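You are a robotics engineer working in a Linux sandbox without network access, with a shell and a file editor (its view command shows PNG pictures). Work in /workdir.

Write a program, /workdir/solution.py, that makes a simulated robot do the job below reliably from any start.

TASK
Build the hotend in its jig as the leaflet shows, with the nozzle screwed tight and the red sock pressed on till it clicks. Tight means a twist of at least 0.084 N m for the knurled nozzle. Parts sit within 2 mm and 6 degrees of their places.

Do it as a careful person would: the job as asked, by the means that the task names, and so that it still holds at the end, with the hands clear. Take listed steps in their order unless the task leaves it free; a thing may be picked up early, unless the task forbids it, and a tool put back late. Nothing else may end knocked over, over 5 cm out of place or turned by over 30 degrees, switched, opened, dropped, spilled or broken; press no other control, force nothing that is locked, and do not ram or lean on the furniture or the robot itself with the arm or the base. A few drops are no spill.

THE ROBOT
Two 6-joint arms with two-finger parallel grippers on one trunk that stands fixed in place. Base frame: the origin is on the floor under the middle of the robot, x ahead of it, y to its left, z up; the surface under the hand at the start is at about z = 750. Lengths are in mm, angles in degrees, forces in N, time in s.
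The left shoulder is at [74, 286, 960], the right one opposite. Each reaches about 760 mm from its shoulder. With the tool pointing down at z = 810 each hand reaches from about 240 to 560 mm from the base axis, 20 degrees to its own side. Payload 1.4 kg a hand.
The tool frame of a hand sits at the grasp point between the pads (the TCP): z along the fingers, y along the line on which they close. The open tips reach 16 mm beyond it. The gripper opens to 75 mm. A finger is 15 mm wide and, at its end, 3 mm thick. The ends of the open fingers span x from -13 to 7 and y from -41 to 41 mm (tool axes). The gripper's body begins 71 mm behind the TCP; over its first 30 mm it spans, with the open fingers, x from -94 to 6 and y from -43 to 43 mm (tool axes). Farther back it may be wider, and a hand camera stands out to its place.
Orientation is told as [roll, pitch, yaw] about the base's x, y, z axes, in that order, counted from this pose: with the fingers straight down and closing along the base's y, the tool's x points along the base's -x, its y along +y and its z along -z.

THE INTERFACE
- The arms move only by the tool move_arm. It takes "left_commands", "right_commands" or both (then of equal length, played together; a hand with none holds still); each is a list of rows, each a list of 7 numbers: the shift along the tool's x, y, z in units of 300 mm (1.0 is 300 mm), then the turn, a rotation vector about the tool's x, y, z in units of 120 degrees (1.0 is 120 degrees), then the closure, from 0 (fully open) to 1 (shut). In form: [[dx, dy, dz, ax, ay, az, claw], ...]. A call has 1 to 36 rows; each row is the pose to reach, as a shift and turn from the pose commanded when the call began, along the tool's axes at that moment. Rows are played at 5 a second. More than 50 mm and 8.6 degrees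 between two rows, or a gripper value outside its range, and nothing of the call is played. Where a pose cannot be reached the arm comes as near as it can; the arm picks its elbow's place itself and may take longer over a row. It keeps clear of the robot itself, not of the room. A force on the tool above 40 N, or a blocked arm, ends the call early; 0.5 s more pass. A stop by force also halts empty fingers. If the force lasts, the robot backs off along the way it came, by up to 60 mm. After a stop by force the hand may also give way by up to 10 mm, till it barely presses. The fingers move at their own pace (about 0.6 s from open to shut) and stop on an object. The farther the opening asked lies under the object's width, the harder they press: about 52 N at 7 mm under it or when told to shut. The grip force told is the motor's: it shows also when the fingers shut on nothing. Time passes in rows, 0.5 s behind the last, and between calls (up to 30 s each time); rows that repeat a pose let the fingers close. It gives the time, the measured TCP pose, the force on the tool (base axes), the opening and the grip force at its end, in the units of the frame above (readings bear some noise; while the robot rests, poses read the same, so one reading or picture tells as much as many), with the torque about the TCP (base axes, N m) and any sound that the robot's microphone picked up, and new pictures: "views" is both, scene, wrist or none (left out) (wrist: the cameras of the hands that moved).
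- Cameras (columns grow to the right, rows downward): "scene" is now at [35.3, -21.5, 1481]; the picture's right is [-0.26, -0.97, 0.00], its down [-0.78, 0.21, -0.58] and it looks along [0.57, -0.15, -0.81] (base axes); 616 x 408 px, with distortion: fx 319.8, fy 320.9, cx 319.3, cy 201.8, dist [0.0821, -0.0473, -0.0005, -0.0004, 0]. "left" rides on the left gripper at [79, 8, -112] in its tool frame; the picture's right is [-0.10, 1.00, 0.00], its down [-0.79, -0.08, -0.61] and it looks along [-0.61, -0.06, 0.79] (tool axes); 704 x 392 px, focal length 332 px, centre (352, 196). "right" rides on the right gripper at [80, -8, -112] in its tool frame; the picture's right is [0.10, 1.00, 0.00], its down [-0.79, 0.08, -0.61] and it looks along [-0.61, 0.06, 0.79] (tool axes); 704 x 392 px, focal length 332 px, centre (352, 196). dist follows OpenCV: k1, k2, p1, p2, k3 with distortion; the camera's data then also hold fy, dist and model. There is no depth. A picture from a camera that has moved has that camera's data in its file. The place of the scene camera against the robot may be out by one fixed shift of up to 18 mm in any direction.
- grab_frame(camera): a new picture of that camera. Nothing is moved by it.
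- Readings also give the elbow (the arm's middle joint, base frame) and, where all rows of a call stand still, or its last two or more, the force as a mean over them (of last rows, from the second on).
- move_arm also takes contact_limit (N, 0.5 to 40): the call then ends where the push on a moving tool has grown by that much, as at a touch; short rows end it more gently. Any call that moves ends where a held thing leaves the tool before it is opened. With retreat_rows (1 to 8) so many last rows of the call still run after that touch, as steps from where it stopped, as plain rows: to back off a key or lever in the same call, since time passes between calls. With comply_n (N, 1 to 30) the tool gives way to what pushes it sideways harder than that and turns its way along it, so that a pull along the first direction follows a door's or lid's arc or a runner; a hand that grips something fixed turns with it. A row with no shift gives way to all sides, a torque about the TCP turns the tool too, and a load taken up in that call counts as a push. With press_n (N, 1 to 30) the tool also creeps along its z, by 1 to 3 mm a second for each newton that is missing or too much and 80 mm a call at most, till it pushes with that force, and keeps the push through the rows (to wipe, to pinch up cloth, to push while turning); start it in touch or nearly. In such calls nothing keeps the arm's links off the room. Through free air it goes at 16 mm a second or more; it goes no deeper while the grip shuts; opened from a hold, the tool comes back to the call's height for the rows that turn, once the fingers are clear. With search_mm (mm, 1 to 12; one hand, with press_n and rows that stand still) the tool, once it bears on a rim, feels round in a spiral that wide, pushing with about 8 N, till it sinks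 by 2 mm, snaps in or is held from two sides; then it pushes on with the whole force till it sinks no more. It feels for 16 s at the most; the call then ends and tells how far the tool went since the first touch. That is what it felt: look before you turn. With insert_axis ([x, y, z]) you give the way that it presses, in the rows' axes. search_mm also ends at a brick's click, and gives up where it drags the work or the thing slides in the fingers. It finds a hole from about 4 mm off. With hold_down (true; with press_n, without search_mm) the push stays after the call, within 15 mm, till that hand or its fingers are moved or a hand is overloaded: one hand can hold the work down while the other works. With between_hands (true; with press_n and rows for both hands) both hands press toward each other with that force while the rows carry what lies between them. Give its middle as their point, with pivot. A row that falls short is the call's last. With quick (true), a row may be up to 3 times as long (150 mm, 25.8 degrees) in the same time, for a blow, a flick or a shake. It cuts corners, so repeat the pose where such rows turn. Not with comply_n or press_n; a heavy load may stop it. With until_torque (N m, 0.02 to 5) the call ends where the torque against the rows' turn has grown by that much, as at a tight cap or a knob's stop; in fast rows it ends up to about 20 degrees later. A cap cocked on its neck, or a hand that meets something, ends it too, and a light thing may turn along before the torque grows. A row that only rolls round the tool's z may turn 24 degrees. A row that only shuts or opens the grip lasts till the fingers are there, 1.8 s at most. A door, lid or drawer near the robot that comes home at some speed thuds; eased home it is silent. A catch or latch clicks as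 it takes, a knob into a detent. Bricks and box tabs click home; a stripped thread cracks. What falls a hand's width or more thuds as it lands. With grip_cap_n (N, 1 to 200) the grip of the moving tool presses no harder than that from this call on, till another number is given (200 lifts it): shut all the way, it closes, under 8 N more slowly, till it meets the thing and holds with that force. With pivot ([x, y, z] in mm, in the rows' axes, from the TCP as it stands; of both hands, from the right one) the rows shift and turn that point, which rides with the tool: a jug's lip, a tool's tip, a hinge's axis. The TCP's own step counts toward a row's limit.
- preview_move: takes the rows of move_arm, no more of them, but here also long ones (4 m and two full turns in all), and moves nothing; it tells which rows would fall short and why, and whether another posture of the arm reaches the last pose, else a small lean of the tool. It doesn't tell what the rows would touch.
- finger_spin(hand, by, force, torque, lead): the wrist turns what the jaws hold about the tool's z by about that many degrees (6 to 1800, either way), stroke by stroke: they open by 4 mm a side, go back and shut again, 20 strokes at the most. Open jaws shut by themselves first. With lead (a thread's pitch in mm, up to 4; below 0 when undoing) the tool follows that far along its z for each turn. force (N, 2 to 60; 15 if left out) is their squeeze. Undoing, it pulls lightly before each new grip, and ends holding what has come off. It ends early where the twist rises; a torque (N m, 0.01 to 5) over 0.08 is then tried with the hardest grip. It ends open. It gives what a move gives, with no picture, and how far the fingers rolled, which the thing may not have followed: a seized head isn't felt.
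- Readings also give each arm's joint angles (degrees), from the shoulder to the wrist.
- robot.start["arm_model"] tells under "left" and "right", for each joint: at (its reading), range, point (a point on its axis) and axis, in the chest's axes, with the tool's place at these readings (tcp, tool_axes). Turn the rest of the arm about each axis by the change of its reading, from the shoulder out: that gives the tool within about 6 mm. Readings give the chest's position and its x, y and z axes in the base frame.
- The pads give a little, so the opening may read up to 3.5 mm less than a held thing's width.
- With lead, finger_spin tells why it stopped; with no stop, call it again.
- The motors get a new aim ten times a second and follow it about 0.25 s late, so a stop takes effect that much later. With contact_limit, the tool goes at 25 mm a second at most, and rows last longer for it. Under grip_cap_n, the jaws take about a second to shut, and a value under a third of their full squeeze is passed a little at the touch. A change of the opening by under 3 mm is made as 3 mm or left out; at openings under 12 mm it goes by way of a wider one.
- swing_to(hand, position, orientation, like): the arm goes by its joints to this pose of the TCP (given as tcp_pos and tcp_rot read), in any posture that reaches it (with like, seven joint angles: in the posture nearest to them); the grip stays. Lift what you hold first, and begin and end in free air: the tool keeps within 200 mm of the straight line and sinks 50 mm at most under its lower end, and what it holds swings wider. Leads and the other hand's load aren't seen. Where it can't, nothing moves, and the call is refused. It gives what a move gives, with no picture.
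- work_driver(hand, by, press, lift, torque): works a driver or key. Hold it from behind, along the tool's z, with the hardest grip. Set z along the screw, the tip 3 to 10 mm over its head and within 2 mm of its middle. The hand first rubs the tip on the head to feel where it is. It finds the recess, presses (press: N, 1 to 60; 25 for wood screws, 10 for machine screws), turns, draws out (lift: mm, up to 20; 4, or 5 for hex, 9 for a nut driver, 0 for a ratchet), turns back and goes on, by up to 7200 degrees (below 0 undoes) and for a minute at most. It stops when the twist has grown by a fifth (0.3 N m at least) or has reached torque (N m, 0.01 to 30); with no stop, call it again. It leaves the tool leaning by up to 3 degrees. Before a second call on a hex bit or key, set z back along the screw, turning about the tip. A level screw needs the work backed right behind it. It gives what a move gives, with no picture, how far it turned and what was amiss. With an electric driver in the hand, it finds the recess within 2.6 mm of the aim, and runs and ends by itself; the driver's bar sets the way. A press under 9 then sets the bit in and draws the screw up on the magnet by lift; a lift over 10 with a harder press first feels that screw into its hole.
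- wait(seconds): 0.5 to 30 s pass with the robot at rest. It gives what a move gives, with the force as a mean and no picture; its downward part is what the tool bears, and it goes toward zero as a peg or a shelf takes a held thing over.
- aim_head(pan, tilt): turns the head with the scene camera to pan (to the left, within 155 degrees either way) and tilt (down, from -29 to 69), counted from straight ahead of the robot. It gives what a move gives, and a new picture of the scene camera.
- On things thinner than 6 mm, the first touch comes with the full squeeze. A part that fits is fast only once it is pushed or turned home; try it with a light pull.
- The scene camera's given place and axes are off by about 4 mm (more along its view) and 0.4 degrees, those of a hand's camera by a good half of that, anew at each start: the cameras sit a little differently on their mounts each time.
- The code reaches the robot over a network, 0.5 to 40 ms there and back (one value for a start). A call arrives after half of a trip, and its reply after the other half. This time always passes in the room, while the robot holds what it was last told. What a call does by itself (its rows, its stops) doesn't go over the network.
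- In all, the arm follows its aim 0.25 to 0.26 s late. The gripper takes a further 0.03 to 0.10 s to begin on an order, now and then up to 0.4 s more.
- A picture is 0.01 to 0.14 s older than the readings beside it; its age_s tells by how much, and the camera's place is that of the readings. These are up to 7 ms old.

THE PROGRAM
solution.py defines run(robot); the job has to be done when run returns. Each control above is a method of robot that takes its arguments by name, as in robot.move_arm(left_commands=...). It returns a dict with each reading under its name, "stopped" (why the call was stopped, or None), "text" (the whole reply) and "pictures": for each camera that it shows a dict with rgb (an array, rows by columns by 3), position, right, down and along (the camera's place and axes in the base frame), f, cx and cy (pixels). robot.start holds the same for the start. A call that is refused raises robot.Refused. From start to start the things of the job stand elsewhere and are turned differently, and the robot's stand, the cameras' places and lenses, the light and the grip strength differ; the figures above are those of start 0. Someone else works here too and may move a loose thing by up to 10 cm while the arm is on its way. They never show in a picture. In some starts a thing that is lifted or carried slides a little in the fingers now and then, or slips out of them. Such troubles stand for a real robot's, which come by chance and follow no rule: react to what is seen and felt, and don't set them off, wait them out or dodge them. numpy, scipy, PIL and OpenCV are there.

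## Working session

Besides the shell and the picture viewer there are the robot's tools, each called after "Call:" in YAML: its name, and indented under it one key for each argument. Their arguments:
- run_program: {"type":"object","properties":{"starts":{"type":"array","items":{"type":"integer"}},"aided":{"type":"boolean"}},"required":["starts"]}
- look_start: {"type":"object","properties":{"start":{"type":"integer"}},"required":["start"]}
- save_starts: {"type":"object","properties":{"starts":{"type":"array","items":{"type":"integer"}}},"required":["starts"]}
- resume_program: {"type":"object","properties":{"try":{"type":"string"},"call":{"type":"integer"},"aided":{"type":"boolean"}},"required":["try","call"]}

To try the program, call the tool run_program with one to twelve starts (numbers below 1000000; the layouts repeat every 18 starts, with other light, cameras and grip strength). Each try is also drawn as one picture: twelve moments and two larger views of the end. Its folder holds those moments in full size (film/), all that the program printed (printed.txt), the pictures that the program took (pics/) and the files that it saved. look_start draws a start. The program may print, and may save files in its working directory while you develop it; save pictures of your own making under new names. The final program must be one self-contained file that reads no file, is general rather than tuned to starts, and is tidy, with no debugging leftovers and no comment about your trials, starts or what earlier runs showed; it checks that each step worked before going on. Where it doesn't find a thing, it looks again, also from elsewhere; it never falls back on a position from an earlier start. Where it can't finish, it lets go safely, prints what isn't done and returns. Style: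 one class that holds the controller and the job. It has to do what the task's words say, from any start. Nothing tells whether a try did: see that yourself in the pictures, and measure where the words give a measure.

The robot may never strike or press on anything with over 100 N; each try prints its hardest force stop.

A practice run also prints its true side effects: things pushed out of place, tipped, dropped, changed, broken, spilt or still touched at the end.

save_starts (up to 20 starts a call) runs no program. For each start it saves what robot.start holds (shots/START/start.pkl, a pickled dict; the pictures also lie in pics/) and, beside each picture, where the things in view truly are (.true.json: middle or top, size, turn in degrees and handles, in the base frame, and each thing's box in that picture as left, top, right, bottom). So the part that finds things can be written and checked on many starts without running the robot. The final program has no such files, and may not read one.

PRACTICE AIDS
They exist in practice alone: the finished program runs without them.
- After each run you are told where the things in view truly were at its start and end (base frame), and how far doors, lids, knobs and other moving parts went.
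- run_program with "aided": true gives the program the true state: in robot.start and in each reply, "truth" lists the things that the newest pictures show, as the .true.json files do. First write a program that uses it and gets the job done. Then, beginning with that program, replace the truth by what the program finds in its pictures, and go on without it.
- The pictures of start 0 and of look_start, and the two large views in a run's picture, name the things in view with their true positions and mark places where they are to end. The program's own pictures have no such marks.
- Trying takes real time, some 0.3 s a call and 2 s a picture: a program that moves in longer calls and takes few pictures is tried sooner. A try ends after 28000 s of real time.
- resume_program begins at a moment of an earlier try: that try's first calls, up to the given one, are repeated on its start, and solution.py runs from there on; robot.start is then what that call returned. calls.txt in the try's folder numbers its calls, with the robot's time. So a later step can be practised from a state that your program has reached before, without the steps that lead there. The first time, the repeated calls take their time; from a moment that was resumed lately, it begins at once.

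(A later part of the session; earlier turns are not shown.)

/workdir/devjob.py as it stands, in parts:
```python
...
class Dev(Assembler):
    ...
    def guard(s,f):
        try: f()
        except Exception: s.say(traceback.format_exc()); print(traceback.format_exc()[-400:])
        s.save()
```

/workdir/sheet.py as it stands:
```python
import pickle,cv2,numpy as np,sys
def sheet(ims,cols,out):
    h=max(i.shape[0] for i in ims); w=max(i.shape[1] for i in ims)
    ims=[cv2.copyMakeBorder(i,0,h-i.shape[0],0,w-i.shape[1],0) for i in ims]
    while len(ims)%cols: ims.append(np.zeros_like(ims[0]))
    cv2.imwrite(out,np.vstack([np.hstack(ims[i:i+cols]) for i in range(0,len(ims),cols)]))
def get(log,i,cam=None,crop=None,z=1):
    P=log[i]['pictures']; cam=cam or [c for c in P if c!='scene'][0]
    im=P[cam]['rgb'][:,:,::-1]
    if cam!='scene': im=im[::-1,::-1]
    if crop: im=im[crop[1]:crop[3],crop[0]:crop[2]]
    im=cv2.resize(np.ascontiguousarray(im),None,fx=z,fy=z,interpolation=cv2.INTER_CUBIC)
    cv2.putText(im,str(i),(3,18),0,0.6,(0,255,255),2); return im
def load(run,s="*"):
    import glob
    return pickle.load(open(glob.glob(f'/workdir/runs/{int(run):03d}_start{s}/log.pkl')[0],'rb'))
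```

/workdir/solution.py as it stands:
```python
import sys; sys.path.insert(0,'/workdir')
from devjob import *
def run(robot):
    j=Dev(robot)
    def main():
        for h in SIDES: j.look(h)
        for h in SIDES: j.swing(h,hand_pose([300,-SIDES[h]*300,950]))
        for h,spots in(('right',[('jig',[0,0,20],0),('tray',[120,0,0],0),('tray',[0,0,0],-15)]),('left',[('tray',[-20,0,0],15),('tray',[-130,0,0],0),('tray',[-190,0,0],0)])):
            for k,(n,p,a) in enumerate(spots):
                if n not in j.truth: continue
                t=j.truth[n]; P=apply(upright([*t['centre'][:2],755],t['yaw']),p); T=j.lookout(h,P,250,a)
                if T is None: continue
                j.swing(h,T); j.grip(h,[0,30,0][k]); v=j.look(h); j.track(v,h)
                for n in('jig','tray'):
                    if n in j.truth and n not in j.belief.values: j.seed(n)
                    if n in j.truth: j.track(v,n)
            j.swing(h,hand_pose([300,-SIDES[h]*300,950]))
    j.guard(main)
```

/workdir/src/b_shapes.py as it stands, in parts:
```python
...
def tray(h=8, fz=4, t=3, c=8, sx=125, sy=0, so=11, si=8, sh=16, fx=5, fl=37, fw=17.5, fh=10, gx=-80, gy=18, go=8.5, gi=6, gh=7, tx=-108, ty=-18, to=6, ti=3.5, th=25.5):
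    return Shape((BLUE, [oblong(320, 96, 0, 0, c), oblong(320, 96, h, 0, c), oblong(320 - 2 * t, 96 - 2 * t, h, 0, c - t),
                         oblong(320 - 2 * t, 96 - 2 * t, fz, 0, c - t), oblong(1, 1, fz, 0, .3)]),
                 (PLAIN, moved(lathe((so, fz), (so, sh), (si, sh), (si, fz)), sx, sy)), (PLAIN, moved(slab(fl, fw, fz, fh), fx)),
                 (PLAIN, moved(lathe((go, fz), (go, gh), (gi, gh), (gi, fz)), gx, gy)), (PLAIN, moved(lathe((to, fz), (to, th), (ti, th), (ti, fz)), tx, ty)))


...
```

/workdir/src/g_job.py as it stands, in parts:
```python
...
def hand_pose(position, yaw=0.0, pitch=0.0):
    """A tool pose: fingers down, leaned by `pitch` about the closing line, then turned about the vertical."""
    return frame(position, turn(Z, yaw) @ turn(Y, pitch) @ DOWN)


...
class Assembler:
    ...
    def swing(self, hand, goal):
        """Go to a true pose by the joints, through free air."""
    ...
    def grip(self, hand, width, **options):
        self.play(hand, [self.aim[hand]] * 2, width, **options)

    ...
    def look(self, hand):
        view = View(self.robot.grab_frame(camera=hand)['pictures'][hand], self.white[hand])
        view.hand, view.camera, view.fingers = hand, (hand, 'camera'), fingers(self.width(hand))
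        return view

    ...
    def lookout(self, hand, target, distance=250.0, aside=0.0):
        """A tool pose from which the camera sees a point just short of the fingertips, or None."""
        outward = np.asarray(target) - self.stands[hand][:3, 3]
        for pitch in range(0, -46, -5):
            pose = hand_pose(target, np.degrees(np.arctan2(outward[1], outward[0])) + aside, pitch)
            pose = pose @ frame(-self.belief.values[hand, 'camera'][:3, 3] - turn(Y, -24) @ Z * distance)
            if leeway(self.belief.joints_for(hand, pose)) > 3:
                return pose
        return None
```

Call:
run_program:
  starts: [0,1,2,3,4,5,6,7,8]
  aided: true

```text
start 0: the program ran to its end; ended at 27 s after 24 calls; force stops 0; side effects: none; picture: runs/007_start0/film.png
truly, at the start (base frame, mm): hotend jig middle [517.0, -348.0, 772.0], turned -83.0 degrees; finned cooler middle [503.0, -191.0, 778.0], turned -74.0 degrees; fan shroud middle [535.0, -112.0, 767.0], turned -86.0 degrees; small fan middle [531.0, -55.0, 769.0], turned -86.0 degrees; insulator ring middle [512.0, -6.0, 759.0], turned -86.0 degrees; heater core middle [564.0, 15.0, 762.0], turned 80.0 degrees; knurled nozzle middle [506.0, 57.0, 776.0], turned -86.0 degrees; silicone sock middle [538.0, 87.0, 765.0], turned -86.0 degrees; battery cell middle [510.0, 190.0, 759.0], turned 0.0 degrees; hotend tray middle [531.0, -50.0, 763.0], turned -86.0 degrees; battery cell middle [520.0, 225.0, 759.0], turned 0.0 degrees; test fan middle [619.0, 140.0, 792.0], turned to 0.0 degrees (shut 0.0, open 360.0); leaflet middle [676.0, -315.0, 919.0], turned -90.0 degrees; pasted board middle [525.0, 300.0, 756.0], turned -86.0 degrees
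truly, at the end (base frame, mm): hotend jig middle [517.0, -348.0, 772.0], turned -83.0 degrees; finned cooler middle [503.0, -191.0, 778.0], turned -74.0 degrees; fan shroud middle [535.0, -112.0, 767.0], turned -86.0 degrees; small fan middle [531.0, -55.0, 769.0], turned -86.0 degrees; insulator ring middle [512.0, -6.0, 759.0], turned -86.0 degrees; heater core middle [564.0, 15.0, 762.0], turned 80.0 degrees; knurled nozzle middle [506.0, 57.0, 776.0], turned -86.0 degrees; silicone sock middle [538.0, 87.0, 765.0], turned -86.0 degrees; battery cell middle [520.0, 225.0, 759.0], turned 0.0 degrees; pasted board middle [525.0, 300.0, 756.0], turned -86.0 degrees; battery cell middle [510.0, 190.0, 759.0], turned 0.0 degrees; rough bracket middle [520.0, 420.0, 771.0], turned -90.0 degrees; cell charger test button middle [630.0, 340.0, 775.0], slid to -0.0 (shut 0.0, open 3.0); leaflet middle [676.0, -315.0, 919.0], turned -90.0 degrees; test fan middle [619.0, 140.0, 792.0], turned to 0.0 degrees (shut 0.0, open 360.0); hotend tray middle [531.0, -50.0, 763.0], turned -86.0 degrees
truly, parts that move: test fan turns from 0 (shut) to 360 (open) degrees: 0 at the start, 0 to 0 on the way, 0 at the end; reflow hot plate start button slides from 0 (shut) to 3 (open) mm: -0 at the start, -0 to -0 on the way, -0 at the end; cell charger test button slides from 0 (shut) to 3 (open) mm: -0 at the start, -0 to -0 on the way, -0 at the end; insert press knob slides from 0 (shut) to 75 (open) mm: -0 at the start, -0 to -0 on the way, -0 at the end; heat insert press power switch turns from -7 (shut) to 7 (open) degrees: -7 at the start, -7 to -7 on the way, -7 at the end; bench power supply output button slides from 0 (shut) to 3 (open) mm: -0 at the start, -0 to -0 on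 the way, -0 at the end; bench power supply volts dial turns from 0 (shut) to 180 (open) degrees: 0 at the start, 0 to 0 on the way, 0 at the end; bench power supply power switch turns from -7 (shut) to 7 (open) degrees: -7 at the start, -7 to -7 on the way, -7 at the end
calls 24 looks 8 real 61 cpu 9

start 1: the program ran to its end; ended at 28 s after 24 calls; force stops 0; side effects: none; picture: runs/007_start1/film.png
truly, at the start (base frame, mm): hotend jig middle [511.0, -311.0, 772.0], turned -22.0 degrees; finned cooler middle [493.0, -185.0, 778.0], turned 160.0 degrees; fan shroud middle [521.0, -125.0, 767.0], turned -75.0 degrees; small fan middle [534.0, -57.0, 769.0], turned -92.0 degrees; insulator ring middle [520.0, -6.0, 759.0], turned -92.0 degrees; heater core middle [556.0, 27.0, 762.0], turned -92.0 degrees; knurled nozzle middle [506.0, 112.0, 761.0], turned 134.0 degrees; silicone sock middle [556.0, 84.0, 765.0], turned -92.0 degrees; rough bracket middle [520.0, 420.0, 771.0], turned -90.0 degrees; reflow hot plate start button middle [552.0, 475.0, 778.0], slid to -0.0 (shut 0.0, open 3.0); pasted board middle [525.0, 300.0, 756.0], turned -86.0 degrees; battery cell middle [520.0, 225.0, 759.0], turned 0.0 degrees; battery cell middle [510.0, 190.0, 759.0], turned 0.0 degrees; hotend tray middle [534.0, -52.0, 763.0], turned -92.0 degrees; cell charger test button middle [630.0, 340.0, 775.0], slid to -0.0 (shut 0.0, open 3.0); leaflet middle [676.0, -315.0, 919.0], turned -90.0 degrees
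truly, at the end (base frame, mm): hotend jig middle [511.0, -311.0, 772.0], turned -22.0 degrees; finned cooler middle [493.0, -185.0, 778.0], turned 160.0 degrees; fan shroud middle [521.0, -125.0, 767.0], turned -75.0 degrees; small fan middle [534.0, -57.0, 769.0], turned -92.0 degrees; insulator ring middle [520.0, -6.0, 759.0], turned -92.0 degrees; heater core middle [556.0, 27.0, 762.0], turned -92.0 degrees; knurled nozzle middle [506.0, 112.0, 761.0], turned 134.0 degrees; silicone sock middle [556.0, 84.0, 765.0], turned -92.0 degrees; battery cell middle [520.0, 225.0, 759.0], turned 0.0 degrees; pasted board middle [525.0, 300.0, 756.0], turned -86.0 degrees; battery cell middle [510.0, 190.0, 759.0], turned 0.0 degrees; rough bracket middle [520.0, 420.0, 771.0], turned -90.0 degrees; cell charger test button middle [630.0, 340.0, 775.0], slid to -0.0 (shut 0.0, open 3.0); leaflet middle [676.0, -315.0, 919.0], turned -90.0 degrees; test fan middle [619.0, 140.0, 792.0], turned to 0.0 degrees (shut 0.0, open 360.0); hotend tray middle [534.0, -52.0, 763.0], turned -92.0 degrees
truly, parts that move: reflow hot plate start button slides from 0 (shut) to 3 (open) mm: -0 at the start, -0 to -0 on the way, -0 at the end; cell charger test button slides from 0 (shut) to 3 (open) mm: -0 at the start, -0 to -0 on the way, -0 at the end; test fan turns from 0 (shut) to 360 (open) degrees: 0 at the start, 0 to 0 on the way, 0 at the end; insert press knob slides from 0 (shut) to 75 (open) mm: -0 at the start, -0 to -0 on the way, -0 at the end; bench power supply output button slides from 0 (shut) to 3 (open) mm: -0 at the start, -0 to -0 on the way, -0 at the end; bench power supply volts dial turns from 0 (shut) to 180 (open) degrees: 0 at the start, 0 to 0 on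 the way, 0 at the end; bench power supply power switch turns from -7 (shut) to 7 (open) degrees: -7 at the start, -7 to -7 on the way, -7 at the end
calls 24 looks 8 real 62 cpu 9

start 2: the program ran to its end; ended at 27 s after 24 calls; force stops 0; side effects: none; picture: runs/007_start2/film.png
truly, at the start (base frame, mm): hotend jig middle [445.0, -193.0, 772.0], turned 167.0 degrees; finned cooler middle [479.0, -70.0, 779.0], turned -90.0 degrees; fan shroud middle [462.0, -1.0, 767.0], turned 83.0 degrees; small fan middle [479.0, 50.0, 769.0], turned -90.0 degrees; insulator ring middle [463.0, 100.0, 759.0], turned -90.0 degrees; heater core middle [441.0, 178.0, 762.0], turned -13.0 degrees; knurled nozzle middle [528.0, 102.0, 762.0], turned 179.0 degrees; silicone sock middle [493.0, 176.0, 765.0], turned 82.0 degrees; rough bracket middle [470.0, 520.0, 771.0], turned -90.0 degrees; pasted board middle [475.0, 400.0, 756.0], turned -86.0 degrees; battery cell middle [470.0, 325.0, 759.0], turned 0.0 degrees; reflow hot plate start button middle [502.0, 575.0, 778.0], slid to -0.0 (shut 0.0, open 3.0); battery cell middle [460.0, 290.0, 759.0], turned 0.0 degrees; leaflet middle [626.0, -215.0, 919.0], turned -90.0 degrees; cell charger test button middle [580.0, 440.0, 775.0], slid to -0.0 (shut 0.0, open 3.0); hotend tray middle [479.0, 55.0, 763.0], turned -90.0 degrees
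truly, at the end (base frame, mm): hotend jig middle [445.0, -193.0, 772.0], turned 167.0 degrees; finned cooler middle [479.0, -70.0, 779.0], turned -90.0 degrees; fan shroud middle [462.0, -1.0, 767.0], turned 83.0 degrees; small fan middle [479.0, 50.0, 769.0], turned -90.0 degrees; insulator ring middle [463.0, 100.0, 759.0], turned -90.0 degrees; heater core middle [441.0, 178.0, 762.0], turned -13.0 degrees; knurled nozzle middle [528.0, 102.0, 762.0], turned 179.0 degrees; silicone sock middle [493.0, 176.0, 765.0], turned 82.0 degrees; battery cell middle [460.0, 290.0, 759.0], turned 0.0 degrees; battery cell middle [470.0, 325.0, 759.0], turned 0.0 degrees; pasted board middle [475.0, 400.0, 756.0], turned -86.0 degrees; test fan middle [569.0, 240.0, 792.0], turned to 0.0 degrees (shut 0.0, open 360.0); soldering iron middle [575.0, -440.0, 789.0], turned -90.0 degrees; soldering iron cord middle [556.0, -378.0, 756.0]; leaflet middle [626.0, -215.0, 919.0], turned -90.0 degrees; rough bracket middle [470.0, 520.0, 771.0], turned -90.0 degrees
truly, parts that move: reflow hot plate start button slides from 0 (shut) to 3 (open) mm: -0 at the start, -0 to -0 on the way, -0 at the end; cell charger test button slides from 0 (shut) to 3 (open) mm: -0 at the start, -0 to -0 on the way, -0 at the end; test fan turns from 0 (shut) to 360 (open) degrees: 0 at the start, 0 to 0 on the way, 0 at the end; insert press knob slides from 0 (shut) to 75 (open) mm: -0 at the start, -0 to -0 on the way, -0 at the end; bench power supply output button slides from 0 (shut) to 3 (open) mm: -0 at the start, -0 to -0 on the way, -0 at the end; bench power supply volts dial turns from 0 (shut) to 180 (open) degrees: 0 at the start, 0 to 0 on the way, 0 at the end; bench power supply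 power switch turns from -7 (shut) to 7 (open) degrees: -7 at the start, -7 to -7 on the way, -7 at the end
calls 24 looks 8 real 61 cpu 9

start 3: the program ran to its end; ended at 27 s after 24 calls; force stops 0; side effects: none; picture: runs/007_start3/film.png
truly, at the start (base frame, mm): hotend jig middle [486.0, -222.0, 772.0], turned 26.0 degrees; finned cooler middle [479.0, -120.0, 779.0], turned -90.0 degrees; fan shroud middle [479.0, -57.0, 767.0], turned -90.0 degrees; small fan middle [479.0, 0.0, 769.0], turned -90.0 degrees; insulator ring middle [463.0, 50.0, 759.0], turned -90.0 degrees; heater core middle [507.0, 73.0, 762.0], turned 146.0 degrees; knurled nozzle middle [439.0, 156.0, 761.0], turned -75.0 degrees; silicone sock middle [482.0, 145.0, 765.0], turned 100.0 degrees; rough bracket middle [470.0, 470.0, 771.0], turned -90.0 degrees; reflow hot plate start button middle [502.0, 525.0, 778.0], slid to -0.0 (shut 0.0, open 3.0); pasted board middle [475.0, 350.0, 756.0], turned -86.0 degrees; battery cell middle [470.0, 275.0, 759.0], turned 0.0 degrees; battery cell middle [460.0, 240.0, 759.0], turned 0.0 degrees; cell charger test button middle [580.0, 390.0, 775.0], slid to -0.0 (shut 0.0, open 3.0); hotend tray middle [479.0, 5.0, 763.0], turned -90.0 degrees; leaflet middle [626.0, -265.0, 919.0], turned -90.0 degrees
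truly, at the end (base frame, mm): hotend jig middle [486.0, -222.0, 772.0], turned 26.0 degrees; finned cooler middle [479.0, -120.0, 779.0], turned -90.0 degrees; fan shroud middle [479.0, -57.0, 767.0], turned -90.0 degrees; small fan middle [479.0, 0.0, 769.0], turned -90.0 degrees; insulator ring middle [463.0, 50.0, 759.0], turned -90.0 degrees; heater core middle [507.0, 73.0, 762.0], turned 146.0 degrees; knurled nozzle middle [439.0, 156.0, 761.0], turned -75.0 degrees; silicone sock middle [482.0, 145.0, 765.0], turned 100.0 degrees; battery cell middle [460.0, 240.0, 759.0], turned 0.0 degrees; battery cell middle [470.0, 275.0, 759.0], turned 0.0 degrees; pasted board middle [475.0, 350.0, 756.0], turned -86.0 degrees; test fan middle [569.0, 190.0, 792.0], turned to 0.0 degrees (shut 0.0, open 360.0); leaflet middle [626.0, -265.0, 919.0], turned -90.0 degrees; cell charger test button middle [580.0, 390.0, 775.0], slid to -0.0 (shut 0.0, open 3.0); soldering iron cord middle [556.0, -428.0, 756.0]; soldering iron middle [575.0, -490.0, 789.0], turned -90.0 degrees
truly, parts that move: reflow hot plate start button slides from 0 (shut) to 3 (open) mm: -0 at the start, -0 to -0 on the way, -0 at the end; cell charger test button slides from 0 (shut) to 3 (open) mm: -0 at the start, -0 to -0 on the way, -0 at the end; test fan turns from 0 (shut) to 360 (open) degrees: 0 at the start, 0 to 0 on the way, 0 at the end; insert press knob slides from 0 (shut) to 75 (open) mm: -0 at the start, -0 to -0 on the way, -0 at the end; bench power supply output button slides from 0 (shut) to 3 (open) mm: -0 at the start, -0 to -0 on the way, -0 at the end; bench power supply volts dial turns from 0 (shut) to 180 (open) degrees: 0 at the start, 0 to 0 on the way, 0 at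 the end; bench power supply power switch turns from -7 (shut) to 7 (open) degrees: -7 at the start, -7 to -7 on the way, -7 at the end
calls 24 looks 8 real 60 cpu 9

start 4: the program ran to its end; ended at 28 s after 24 calls; force stops 0; side effects: none; picture: runs/007_start4/film.png
truly, at the start (base frame, mm): hotend jig middle [526.0, -277.0, 772.0], turned -102.0 degrees; finned cooler middle [558.0, -175.0, 778.0], turned 109.0 degrees; fan shroud middle [506.0, -131.0, 767.0], turned -179.0 degrees; small fan middle [529.0, -50.0, 769.0], turned -90.0 degrees; insulator ring middle [513.0, 0.0, 759.0], turned -90.0 degrees; heater core middle [471.0, 66.0, 758.0], turned 141.0 degrees; knurled nozzle middle [494.0, 108.0, 762.0], turned -7.0 degrees; silicone sock middle [550.0, 64.0, 765.0], turned 81.0 degrees; rough bracket middle [520.0, 420.0, 771.0], turned -90.0 degrees; reflow hot plate start button middle [552.0, 475.0, 778.0], slid to -0.0 (shut 0.0, open 3.0); hotend tray middle [529.0, -45.0, 763.0], turned -90.0 degrees; pasted board middle [525.0, 300.0, 756.0], turned -86.0 degrees; leaflet middle [676.0, -315.0, 919.0], turned -90.0 degrees; battery cell middle [520.0, 225.0, 759.0], turned 0.0 degrees; battery cell middle [510.0, 190.0, 759.0], turned 0.0 degrees; cell charger test button middle [630.0, 340.0, 775.0], slid to -0.0 (shut 0.0, open 3.0)
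truly, at the end (base frame, mm): hotend jig middle [526.0, -277.0, 772.0], turned -102.0 degrees; finned cooler middle [558.0, -175.0, 778.0], turned 109.0 degrees; fan shroud middle [506.0, -131.0, 767.0], turned -179.0 degrees; small fan middle [529.0, -50.0, 769.0], turned -90.0 degrees; insulator ring middle [513.0, 0.0, 759.0], turned -90.0 degrees; heater core middle [471.0, 66.0, 758.0], turned 141.0 degrees; knurled nozzle middle [494.0, 108.0, 762.0], turned -7.0 degrees; silicone sock middle [550.0, 64.0, 765.0], turned 81.0 degrees; battery cell middle [520.0, 225.0, 759.0], turned 0.0 degrees; pasted board middle [525.0, 300.0, 756.0], turned -86.0 degrees; battery cell middle [510.0, 190.0, 759.0], turned 0.0 degrees; rough bracket middle [520.0, 420.0, 771.0], turned -90.0 degrees; cell charger test button middle [630.0, 340.0, 775.0], slid to -0.0 (shut 0.0, open 3.0); leaflet middle [676.0, -315.0, 919.0], turned -90.0 degrees; test fan middle [619.0, 140.0, 792.0], turned to 0.0 degrees (shut 0.0, open 360.0); hotend tray middle [529.0, -45.0, 763.0], turned -90.0 degrees
truly, parts that move: reflow hot plate start button slides from 0 (shut) to 3 (open) mm: -0 at the start, -0 to -0 on the way, -0 at the end; cell charger test button slides from 0 (shut) to 3 (open) mm: -0 at the start, -0 to -0 on the way, -0 at the end; test fan turns from 0 (shut) to 360 (open) degrees: 0 at the start, 0 to 0 on the way, 0 at the end; insert press knob slides from 0 (shut) to 75 (open) mm: -0 at the start, -0 to -0 on the way, -0 at the end; bench power supply output button slides from 0 (shut) to 3 (open) mm: -0 at the start, -0 to -0 on the way, -0 at the end; bench power supply volts dial turns from 0 (shut) to 180 (open) degrees: 0 at the start, 0 to 0 on the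 way, 0 at the end; bench power supply power switch turns from -7 (shut) to 7 (open) degrees: -7 at the start, -7 to -7 on the way, -7 at the end
calls 24 looks 8 real 52 cpu 9

start 5: the program ran to its end; ended at 28 s after 24 calls; force stops 1, the hardest at 40 N; side effects: none; picture: runs/007_start5/film.png
truly, at the start (base frame, mm): hotend jig middle [438.0, -274.0, 772.0], turned 163.0 degrees; finned cooler middle [435.0, -174.0, 779.0], turned -89.0 degrees; fan shroud middle [433.0, -111.0, 767.0], turned -89.0 degrees; small fan middle [432.0, -54.0, 769.0], turned -89.0 degrees; insulator ring middle [414.0, -5.0, 759.0], turned -89.0 degrees; heater core middle [465.0, 30.0, 762.0], turned -166.0 degrees; knurled nozzle middle [479.0, 109.0, 762.0], turned 180.0 degrees; silicone sock middle [444.0, 87.0, 765.0], turned -89.0 degrees; rough bracket middle [420.0, 420.0, 771.0], turned -90.0 degrees; reflow hot plate start button middle [452.0, 475.0, 778.0], slid to -0.0 (shut 0.0, open 3.0); leaflet middle [576.0, -315.0, 919.0], turned -90.0 degrees; pasted board middle [425.0, 300.0, 756.0], turned -86.0 degrees; battery cell middle [420.0, 225.0, 759.0], turned 0.0 degrees; cell charger test button middle [530.0, 340.0, 775.0], slid to -0.0 (shut 0.0, open 3.0); battery cell middle [410.0, 190.0, 759.0], turned 0.0 degrees; hotend tray middle [432.0, -49.0, 763.0], turned -89.0 degrees
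truly, at the end (base frame, mm): hotend jig middle [438.0, -274.0, 772.0], turned 163.0 degrees; finned cooler middle [435.0, -174.0, 779.0], turned -89.0 degrees; fan shroud middle [433.0, -111.0, 767.0], turned -89.0 degrees; small fan middle [432.0, -54.0, 769.0], turned -89.0 degrees; insulator ring middle [414.0, -5.0, 759.0], turned -89.0 degrees; heater core middle [465.0, 30.0, 762.0], turned -166.0 degrees; knurled nozzle middle [479.0, 109.0, 762.0], turned 180.0 degrees; silicone sock middle [444.0, 87.0, 765.0], turned -89.0 degrees; pasted board middle [425.0, 300.0, 756.0], turned -86.0 degrees; battery cell middle [420.0, 225.0, 759.0], turned 0.0 degrees; battery cell middle [410.0, 190.0, 759.0], turned 0.0 degrees; rough bracket middle [420.0, 420.0, 771.0], turned -90.0 degrees; leaflet middle [576.0, -315.0, 919.0], turned -90.0 degrees; cell charger test button middle [530.0, 340.0, 775.0], slid to -0.0 (shut 0.0, open 3.0); test fan middle [519.0, 140.0, 792.0], turned to 0.0 degrees (shut 0.0, open 360.0); soldering iron cord middle [506.0, -478.0, 756.0]
truly, parts that move: reflow hot plate start button slides from 0 (shut) to 3 (open) mm: -0 at the start, -0 to -0 on the way, -0 at the end; cell charger test button slides from 0 (shut) to 3 (open) mm: -0 at the start, -0 to -0 on the way, -0 at the end; test fan turns from 0 (shut) to 360 (open) degrees: 0 at the start, 0 to 0 on the way, 0 at the end; insert press knob slides from 0 (shut) to 75 (open) mm: -0 at the start, -0 to 0.2 on the way, -0 at the end; bench power supply volts dial turns from 0 (shut) to 180 (open) degrees: 0 at the start, 0 to 0 on the way, 0 at the end; bench power supply power switch turns from -7 (shut) to 7 (open) degrees: -7 at the start, -7 to -7 on the way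, -7 at the end; bench power supply output button slides from 0 (shut) to 3 (open) mm: -0 at the start, -0 to -0 on the way, -0 at the end
calls 24 looks 8 real 68 cpu 10

start 6: the program ran to its end; ended at 26 s after 24 calls; force stops 0; side effects: none; picture: runs/007_start6/film.png
truly, at the start (base frame, mm): hotend jig middle [381.0, -174.0, 772.0], turned -120.0 degrees; finned cooler middle [370.0, -29.0, 774.0], turned -63.0 degrees; fan shroud middle [429.0, 43.0, 767.0], turned -90.0 degrees; small fan middle [429.0, 100.0, 769.0], turned -90.0 degrees; insulator ring middle [413.0, 150.0, 759.0], turned -90.0 degrees; heater core middle [447.0, 185.0, 762.0], turned -90.0 degrees; knurled nozzle middle [483.0, 196.0, 759.0], turned -59.0 degrees; silicone sock middle [412.0, 237.0, 765.0], turned -26.0 degrees; hotend tray middle [429.0, 105.0, 763.0], turned -90.0 degrees; insert press knob middle [616.0, 80.0, 980.0], slid to -0.0 (shut 0.0, open 75.0); leaflet middle [576.0, -165.0, 919.0], turned -90.0 degrees; battery cell middle [410.0, 340.0, 759.0], turned 0.0 degrees; test fan middle [519.0, 290.0, 792.0], turned to 0.0 degrees (shut 0.0, open 360.0); bench power supply output button middle [605.0, 248.0, 835.0], slid to -0.0 (shut 0.0, open 3.0); battery cell middle [420.0, 375.0, 759.0], turned 0.0 degrees; bench power supply volts dial middle [599.0, 322.0, 825.0], turned to 0.0 degrees (shut 0.0, open 180.0)
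truly, at the end (base frame, mm): hotend jig middle [381.0, -174.0, 772.0], turned -120.0 degrees; finned cooler middle [370.0, -29.0, 774.0], turned -63.0 degrees; fan shroud middle [429.0, 43.0, 767.0], turned -90.0 degrees; small fan middle [429.0, 100.0, 769.0], turned -90.0 degrees; insulator ring middle [413.0, 150.0, 759.0], turned -90.0 degrees; heater core middle [447.0, 185.0, 762.0], turned -90.0 degrees; knurled nozzle middle [483.0, 196.0, 759.0], turned -59.0 degrees; silicone sock middle [412.0, 237.0, 765.0], turned -26.0 degrees; battery cell middle [410.0, 340.0, 759.0], turned 0.0 degrees; battery cell middle [420.0, 375.0, 759.0], turned 0.0 degrees; soldering iron middle [525.0, -390.0, 789.0], turned -90.0 degrees; test fan middle [519.0, 290.0, 792.0], turned to 0.0 degrees (shut 0.0, open 360.0); soldering iron cord middle [506.0, -328.0, 756.0]; pasted board middle [425.0, 450.0, 756.0], turned -86.0 degrees; iron rest middle [500.0, -390.0, 774.0], turned -90.0 degrees; leaflet middle [576.0, -165.0, 919.0], turned -90.0 degrees
truly, parts that move: insert press knob slides from 0 (shut) to 75 (open) mm: -0 at the start, -0 to -0 on the way, -0 at the end; test fan turns from 0 (shut) to 360 (open) degrees: 0 at the start, 0 to 0 on the way, 0 at the end; bench power supply output button slides from 0 (shut) to 3 (open) mm: -0 at the start, -0 to -0 on the way, -0 at the end; bench power supply volts dial turns from 0 (shut) to 180 (open) degrees: 0 at the start, 0 to 0 on the way, 0 at the end; bench power supply power switch turns from -7 (shut) to 7 (open) degrees: -7 at the start, -7 to -7 on the way, -7 at the end; cell charger test button slides from 0 (shut) to 3 (open) mm: -0 at the start, -0 to -0 on the way, -0 at the end
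calls 24 looks 8 real 55 cpu 8

start 7: the program ran to its end; ended at 26 s after 24 calls; force stops 0; side effects: none; picture: runs/007_start7/film.png
truly, at the start (base frame, mm): hotend jig middle [485.0, -265.0, 772.0], turned -45.0 degrees; finned cooler middle [526.0, -140.0, 778.0], turned 77.0 degrees; fan shroud middle [529.0, -57.0, 767.0], turned -90.0 degrees; small fan middle [529.0, 0.0, 769.0], turned -90.0 degrees; insulator ring middle [513.0, 50.0, 759.0], turned -90.0 degrees; heater core middle [472.0, 83.0, 760.0], turned 20.0 degrees; knurled nozzle middle [557.0, 54.0, 760.0], turned -78.0 degrees; silicone sock middle [545.0, 141.0, 765.0], turned -90.0 degrees; rough bracket middle [520.0, 470.0, 771.0], turned -90.0 degrees; leaflet middle [676.0, -265.0, 919.0], turned -90.0 degrees; pasted board middle [525.0, 350.0, 756.0], turned -86.0 degrees; reflow hot plate start button middle [552.0, 525.0, 778.0], slid to -0.0 (shut 0.0, open 3.0); battery cell middle [520.0, 275.0, 759.0], turned 0.0 degrees; hotend tray middle [529.0, 5.0, 763.0], turned -90.0 degrees; battery cell middle [510.0, 240.0, 759.0], turned 0.0 degrees; soldering iron cord middle [606.0, -428.0, 756.0]
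truly, at the end (base frame, mm): hotend jig middle [485.0, -265.0, 772.0], turned -45.0 degrees; finned cooler middle [526.0, -140.0, 778.0], turned 77.0 degrees; fan shroud middle [529.0, -57.0, 767.0], turned -90.0 degrees; small fan middle [529.0, 0.0, 769.0], turned -90.0 degrees; insulator ring middle [513.0, 50.0, 759.0], turned -90.0 degrees; heater core middle [472.0, 83.0, 760.0], turned 20.0 degrees; knurled nozzle middle [557.0, 54.0, 760.0], turned -78.0 degrees; silicone sock middle [545.0, 141.0, 765.0], turned -90.0 degrees; battery cell middle [510.0, 240.0, 759.0], turned 0.0 degrees; battery cell middle [520.0, 275.0, 759.0], turned 0.0 degrees; pasted board middle [525.0, 350.0, 756.0], turned -86.0 degrees; test fan middle [619.0, 190.0, 792.0], turned to 0.0 degrees (shut 0.0, open 360.0); leaflet middle [676.0, -265.0, 919.0], turned -90.0 degrees; cell charger test button middle [630.0, 390.0, 775.0], slid to -0.0 (shut 0.0, open 3.0); soldering iron cord middle [606.0, -428.0, 756.0]; soldering iron middle [625.0, -490.0, 789.0], turned -90.0 degrees
truly, parts that move: reflow hot plate start button slides from 0 (shut) to 3 (open) mm: -0 at the start, -0 to -0 on the way, -0 at the end; test fan turns from 0 (shut) to 360 (open) degrees: 0 at the start, 0 to 0 on the way, 0 at the end; insert press knob slides from 0 (shut) to 75 (open) mm: -0 at the start, -0 to -0 on the way, -0 at the end; bench power supply output button slides from 0 (shut) to 3 (open) mm: -0 at the start, -0 to -0 on the way, -0 at the end; bench power supply volts dial turns from 0 (shut) to 180 (open) degrees: 0 at the start, 0 to 0 on the way, 0 at the end; bench power supply power switch turns from -7 (shut) to 7 (open) degrees: -7 at the start, -7 to -7 on the way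, -7 at the end; cell charger test button slides from 0 (shut) to 3 (open) mm: -0 at the start, -0 to -0 on the way, -0 at the end
calls 24 looks 8 real 56 cpu 8

start 8: the program ran to its end; ended at 28 s after 24 calls; force stops 0; side effects: none; picture: runs/007_start8/film.png
truly, at the start (base frame, mm): hotend jig middle [535.0, -284.0, 772.0], turned -148.0 degrees; finned cooler middle [473.0, -87.0, 774.0], turned 168.0 degrees; fan shroud middle [529.0, -57.0, 767.0], turned -90.0 degrees; small fan middle [529.0, 0.0, 769.0], turned -90.0 degrees; insulator ring middle [513.0, 50.0, 759.0], turned -90.0 degrees; heater core middle [505.0, 186.0, 760.0], turned 174.0 degrees; knurled nozzle middle [503.0, 95.0, 761.0], turned -8.0 degrees; silicone sock middle [545.0, 141.0, 765.0], turned -90.0 degrees; rough bracket middle [520.0, 470.0, 771.0], turned -90.0 degrees; pasted board middle [525.0, 350.0, 756.0], turned -86.0 degrees; reflow hot plate start button middle [552.0, 525.0, 778.0], slid to -0.0 (shut 0.0, open 3.0); battery cell middle [520.0, 275.0, 759.0], turned 0.0 degrees; battery cell middle [510.0, 240.0, 759.0], turned 0.0 degrees; leaflet middle [676.0, -265.0, 919.0], turned -90.0 degrees; hotend tray middle [529.0, 5.0, 763.0], turned -90.0 degrees; cell charger test button middle [630.0, 390.0, 775.0], slid to -0.0 (shut 0.0, open 3.0)
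truly, at the end (base frame, mm): hotend jig middle [535.0, -284.0, 772.0], turned -148.0 degrees; finned cooler middle [473.0, -87.0, 774.0], turned 168.0 degrees; fan shroud middle [529.0, -57.0, 767.0], turned -90.0 degrees; small fan middle [529.0, 0.0, 769.0], turned -90.0 degrees; insulator ring middle [513.0, 50.0, 759.0], turned -90.0 degrees; heater core middle [505.0, 186.0, 760.0], turned 174.0 degrees; knurled nozzle middle [503.0, 95.0, 761.0], turned -8.0 degrees; silicone sock middle [545.0, 141.0, 765.0], turned -90.0 degrees; battery cell middle [510.0, 240.0, 759.0], turned 0.0 degrees; battery cell middle [520.0, 275.0, 759.0], turned 0.0 degrees; pasted board middle [525.0, 350.0, 756.0], turned -86.0 degrees; test fan middle [619.0, 190.0, 792.0], turned to 0.0 degrees (shut 0.0, open 360.0); leaflet middle [676.0, -265.0, 919.0], turned -90.0 degrees; soldering iron middle [625.0, -490.0, 789.0], turned -90.0 degrees; soldering iron cord middle [606.0, -428.0, 756.0]; cell charger test button middle [630.0, 390.0, 775.0], slid to -0.0 (shut 0.0, open 3.0)
truly, parts that move: reflow hot plate start button slides from 0 (shut) to 3 (open) mm: -0 at the start, -0 to -0 on the way, -0 at the end; cell charger test button slides from 0 (shut) to 3 (open) mm: -0 at the start, -0 to -0 on the way, -0 at the end; test fan turns from 0 (shut) to 360 (open) degrees: 0 at the start, 0 to 0 on the way, 0 at the end; insert press knob slides from 0 (shut) to 75 (open) mm: -0 at the start, -0 to -0 on the way, -0 at the end; bench power supply volts dial turns from 0 (shut) to 180 (open) degrees: 0 at the start, 0 to 0 on the way, 0 at the end; bench power supply power switch turns from -7 (shut) to 7 (open) degrees: -7 at the start, -7 to -7 on the way, -7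 at the end; bench power supply output button slides from 0 (shut) to 3 (open) mm: -0 at the start, -0 to -0 on the way, -0 at the end
calls 24 looks 8 real 64 cpu 9
```

```bash
cd /workdir; cut -c1-220 runs/007_start5/log.txt | head -24
```

```text
#3 t=2 swing l [301.4 301.8 949.7] ypr=[0.3 0.2 0.1] F=[5 0 3] w=75.0 g=0  
#4 t=2 swing r [ 301.6 -297.2  949.9] ypr=[-0.   0.2  0.3] F=[3 1 2] w=75.0 g=0  
#5 t=4 swing r [ 412.2 -269.9  893.3] ypr=[ 3.9 -0.1  0.2] F=[-8 -1 -1] w=75.0 g=0  
#6 t=5 move_ r [ 413.9 -269.4  892.7] ypr=[ 4.  -0.1  0.1] F=[-5 -1 -1] w=0.0 g=40  
   #7 jig 0.74 moved [-1.4 -0.7 -0.   0.  -0.   1.2] vs truth [-1.4 -0.7  0.2] yaw 164.2/163.0 tilt 0.0/0
   #7 tray 0.50 moved [-1.1 -0.1 -0.  -0.   0.   0.8] vs truth [-1.1 -0.1 -0.3] yaw -88.2/-89.0 tilt 0.0/0
#8 t=8 swing r [ 410.7 -170.2  870.8] ypr=[18.4  0.3 -0.3] F=[-5  0 -1] w=0.0 g=39  
#9 t=10 move_ r [ 412.1 -168.6  871.7] ypr=[18.7 -0.1 -0.2] F=[-3 -1  0] w=29.9 g=0  
   #10 jig 0.67 moved [-0.1 -0.3  0.   0.  -0.   0. ] vs truth [-0.7 -0.7  0.3] yaw 162.8/163.0 tilt 0.0/0
   #10 tray 0.59 moved [ 1.1  0.2  0.   0.   0.  -0.3] vs truth [-0.7 -0.2 -0.3] yaw -88.4/-89.0 tilt 0.0/0
#11 t=12 swing r [ 413.  -139.9  874.1] ypr=[18.8  1.7 -0.2] F=[3 1 2] w=29.9 g=0  stopped (right hand): the force on the tool passed its limit at 40 N (the readings are from after the stop); the commanded pose is now th
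#12 t=13 move_ r [ 413.4 -139.7  872.7] ypr=[18.7  1.5 -0.2] F=[3 1 1] w=0.0 g=40   the right forearm leant on something, up to 5 N stops so far: 1, the hardest at 40 N
   #13 jig 0.66 moved [-0.5 -0.1  0.   0.  -0.  -0. ] vs truth [-0.6 -0.5  0.3] yaw 163.0/163.0 tilt 0.0/0
   #13 tray 0.59 moved [-0.1 -0.   0.   0.   0.   0.1] vs truth [-1.1 -0.3 -0.2] yaw -88.4/-89.0 tilt 0.0/0
#14 t=15 swing r [ 302.7 -299.3  948.3] ypr=[-0.   0.5 -0.2] F=[7 0 1] w=0.0 g=40   stops so far: 1, the hardest at 40 N
#15 t=16 swing l [400.5 -22.4 870.9] ypr=[-26.8  -6.   -0.3] F=[-9  8 -2] w=75.0 g=0   stops so far: 1, the hardest at 40 N
#16 t=18 move_ l [399.7 -21.7 871.7] ypr=[-26.8  -5.4  -0.2] F=[-8  7 -2] w=0.0 g=40   stops so far: 1, the hardest at 40 N
   #17 jig 0.63 moved [ 0.5 -0.1  0.   0.  -0.   0.3] vs truth [ 0.2 -0.7  0.2] yaw 163.3/163.0 tilt 0.0/0
   #17 tray 0.42 moved [-0.3  0.2 -0.   0.   0.   0.1] vs truth [-1.9 -0.2 -0.3] yaw -88.1/-89.0 tilt 0.0/0
#18 t=21 swing l [409.7  83.5 867.2] ypr=[-30.5   0.2   0.3] F=[ 8 -5  1] w=0.0 g=40   stops so far: 1, the hardest at 40 N
#19 t=22 move_ l [409.5  85.  866.8] ypr=[-30.4   0.4   0.3] F=[ 3 -2  0] w=29.9 g=0   stops so far: 1, the hardest at 40 N
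   #20 jig 0.53 moved [ 0.8 -0.3 -0.  -0.  -0.   0.3] vs truth [ 1.  -0.9  0.3] yaw 163.7/163.0 tilt 0.0/0
   #20 tray 0.54 moved [-0.2  0.1  0.  -0.  -0.   0. ] vs truth [-2.7 -0.5 -0.3] yaw -87.8/-89.0 tilt 0.0/0
#21 t=24 swing l [407.4 140.4 866.8] ypr=[-23.4   0.6   0.3] F=[ 7 -4  0] w=29.9 g=0   stops so far: 1, the hardest at 40 N
```

View /workdir/runs/007_start5/film.png

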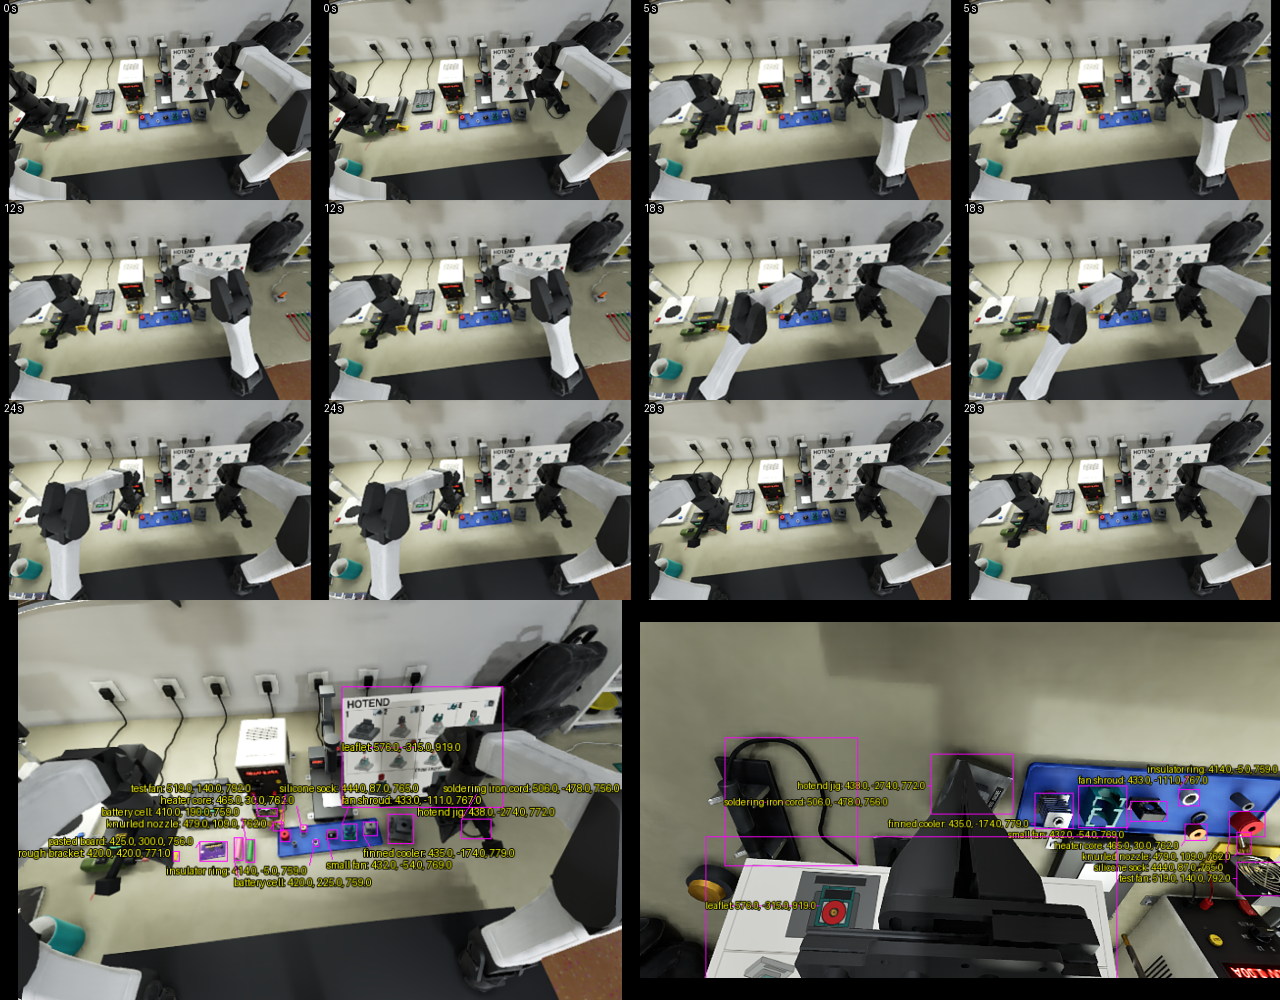

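```bash
cd /workdir; grep "^#11" runs/007_start5/log.txt | cut -c100-; python3 -c "
from sheet import *
L=load(4); M=load(5,2)
a=cv2.imread('runs/007_start5/film/'+sorted(__import__('os').listdir('runs/007_start5/film'))[4]); print(a.shape)
sheet([get(L,2+1),get(L,41),cv2.resize(a[20:280,220:560],None,fx=1.5,fy=1.5),get(L,45)],2,'v/a.png')
"; ls runs/007_start5/film
```

```text
and): the force on the tool passed its limit at 40 N (the readings are from after the stop); the commanded pose is now the measured one the right forearm leant on something, up to 17 N stops so far: 1, the hardest at 40 N stopped (right hand): the force on the tool passed its limit at 40 N (the readings are from after the stop); the commanded pose is now the measured one
(400, 640, 3)
00_0s.png
01_0s.png
02_5s.png
03_5s.png
04_12s.png
05_12s.png
06_18s.png
07_18s.png
08_24s.png
09_24s.png
10_28s.png
11_28s.png
```

View /workdir/v/a.png

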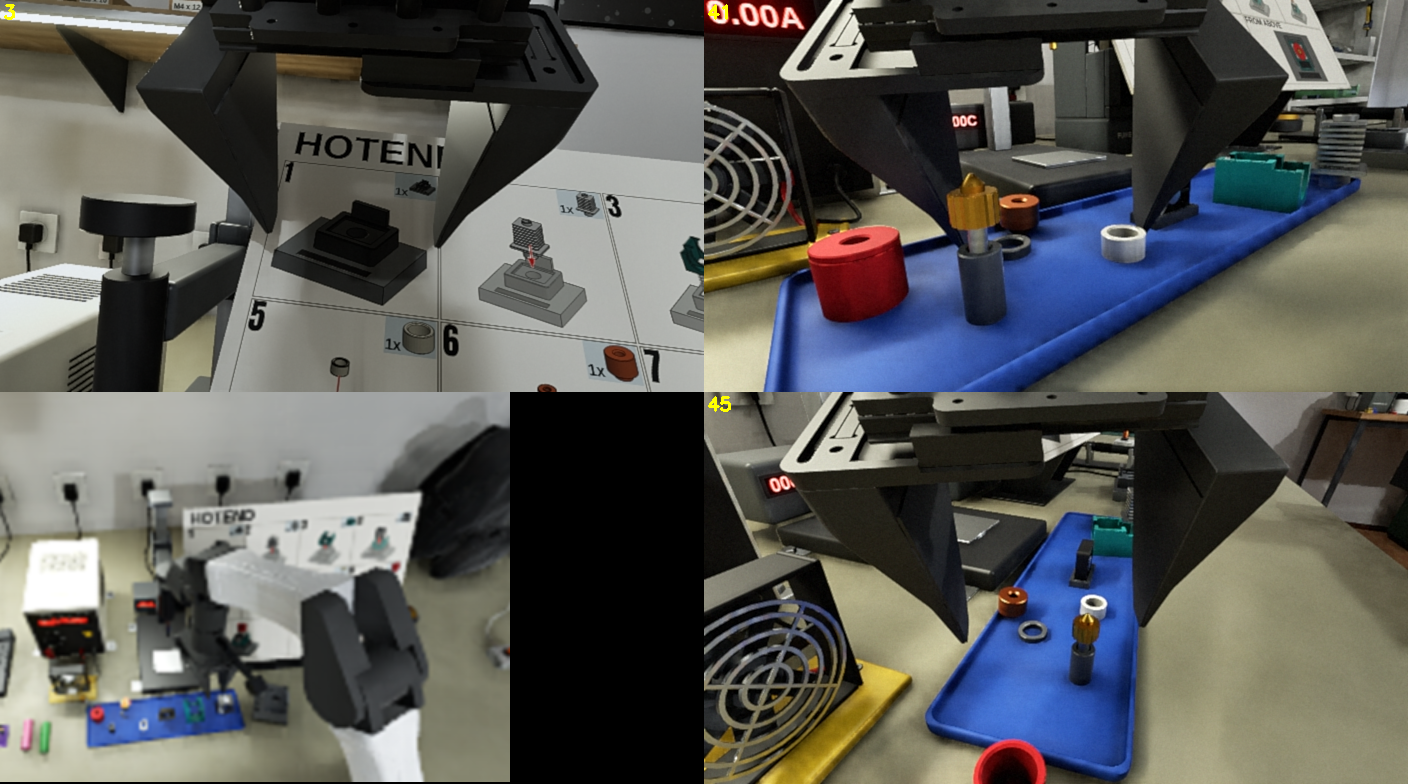

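```bash
cd /workdir
sed -i 's/for pitch in range(0, -46, -5):/for pitch in range(-15, -46, -5):/' src/g_job.py
python3 - <<'EOF'
s=open('/workdir/solution.py').read()
s=s.replace("    j.guard(main)","""        if abs(j.truth['jig']['centre'][1]+140)<2:
            j.swing('right',hand_pose([330,-260,900],8))
            for P,yaw,pitch in(([400,20,1050],-100,-52),([220,20,1000],-65,-52)):
                j.swing('left',hand_pose(P,yaw,pitch)); j.grip('left',0); j.look('left'); j.grip('left',75); j.look('left')
            j.swing('right',hand_pose([330,-260,900],98)); j.look('left')
            j.swing('left',hand_pose([400,20,1050],-100,-52)); j.look('left')
    j.guard(main)""")
open('/workdir/solution.py','w').write(s)
EOF
```

```text
(no output)
```

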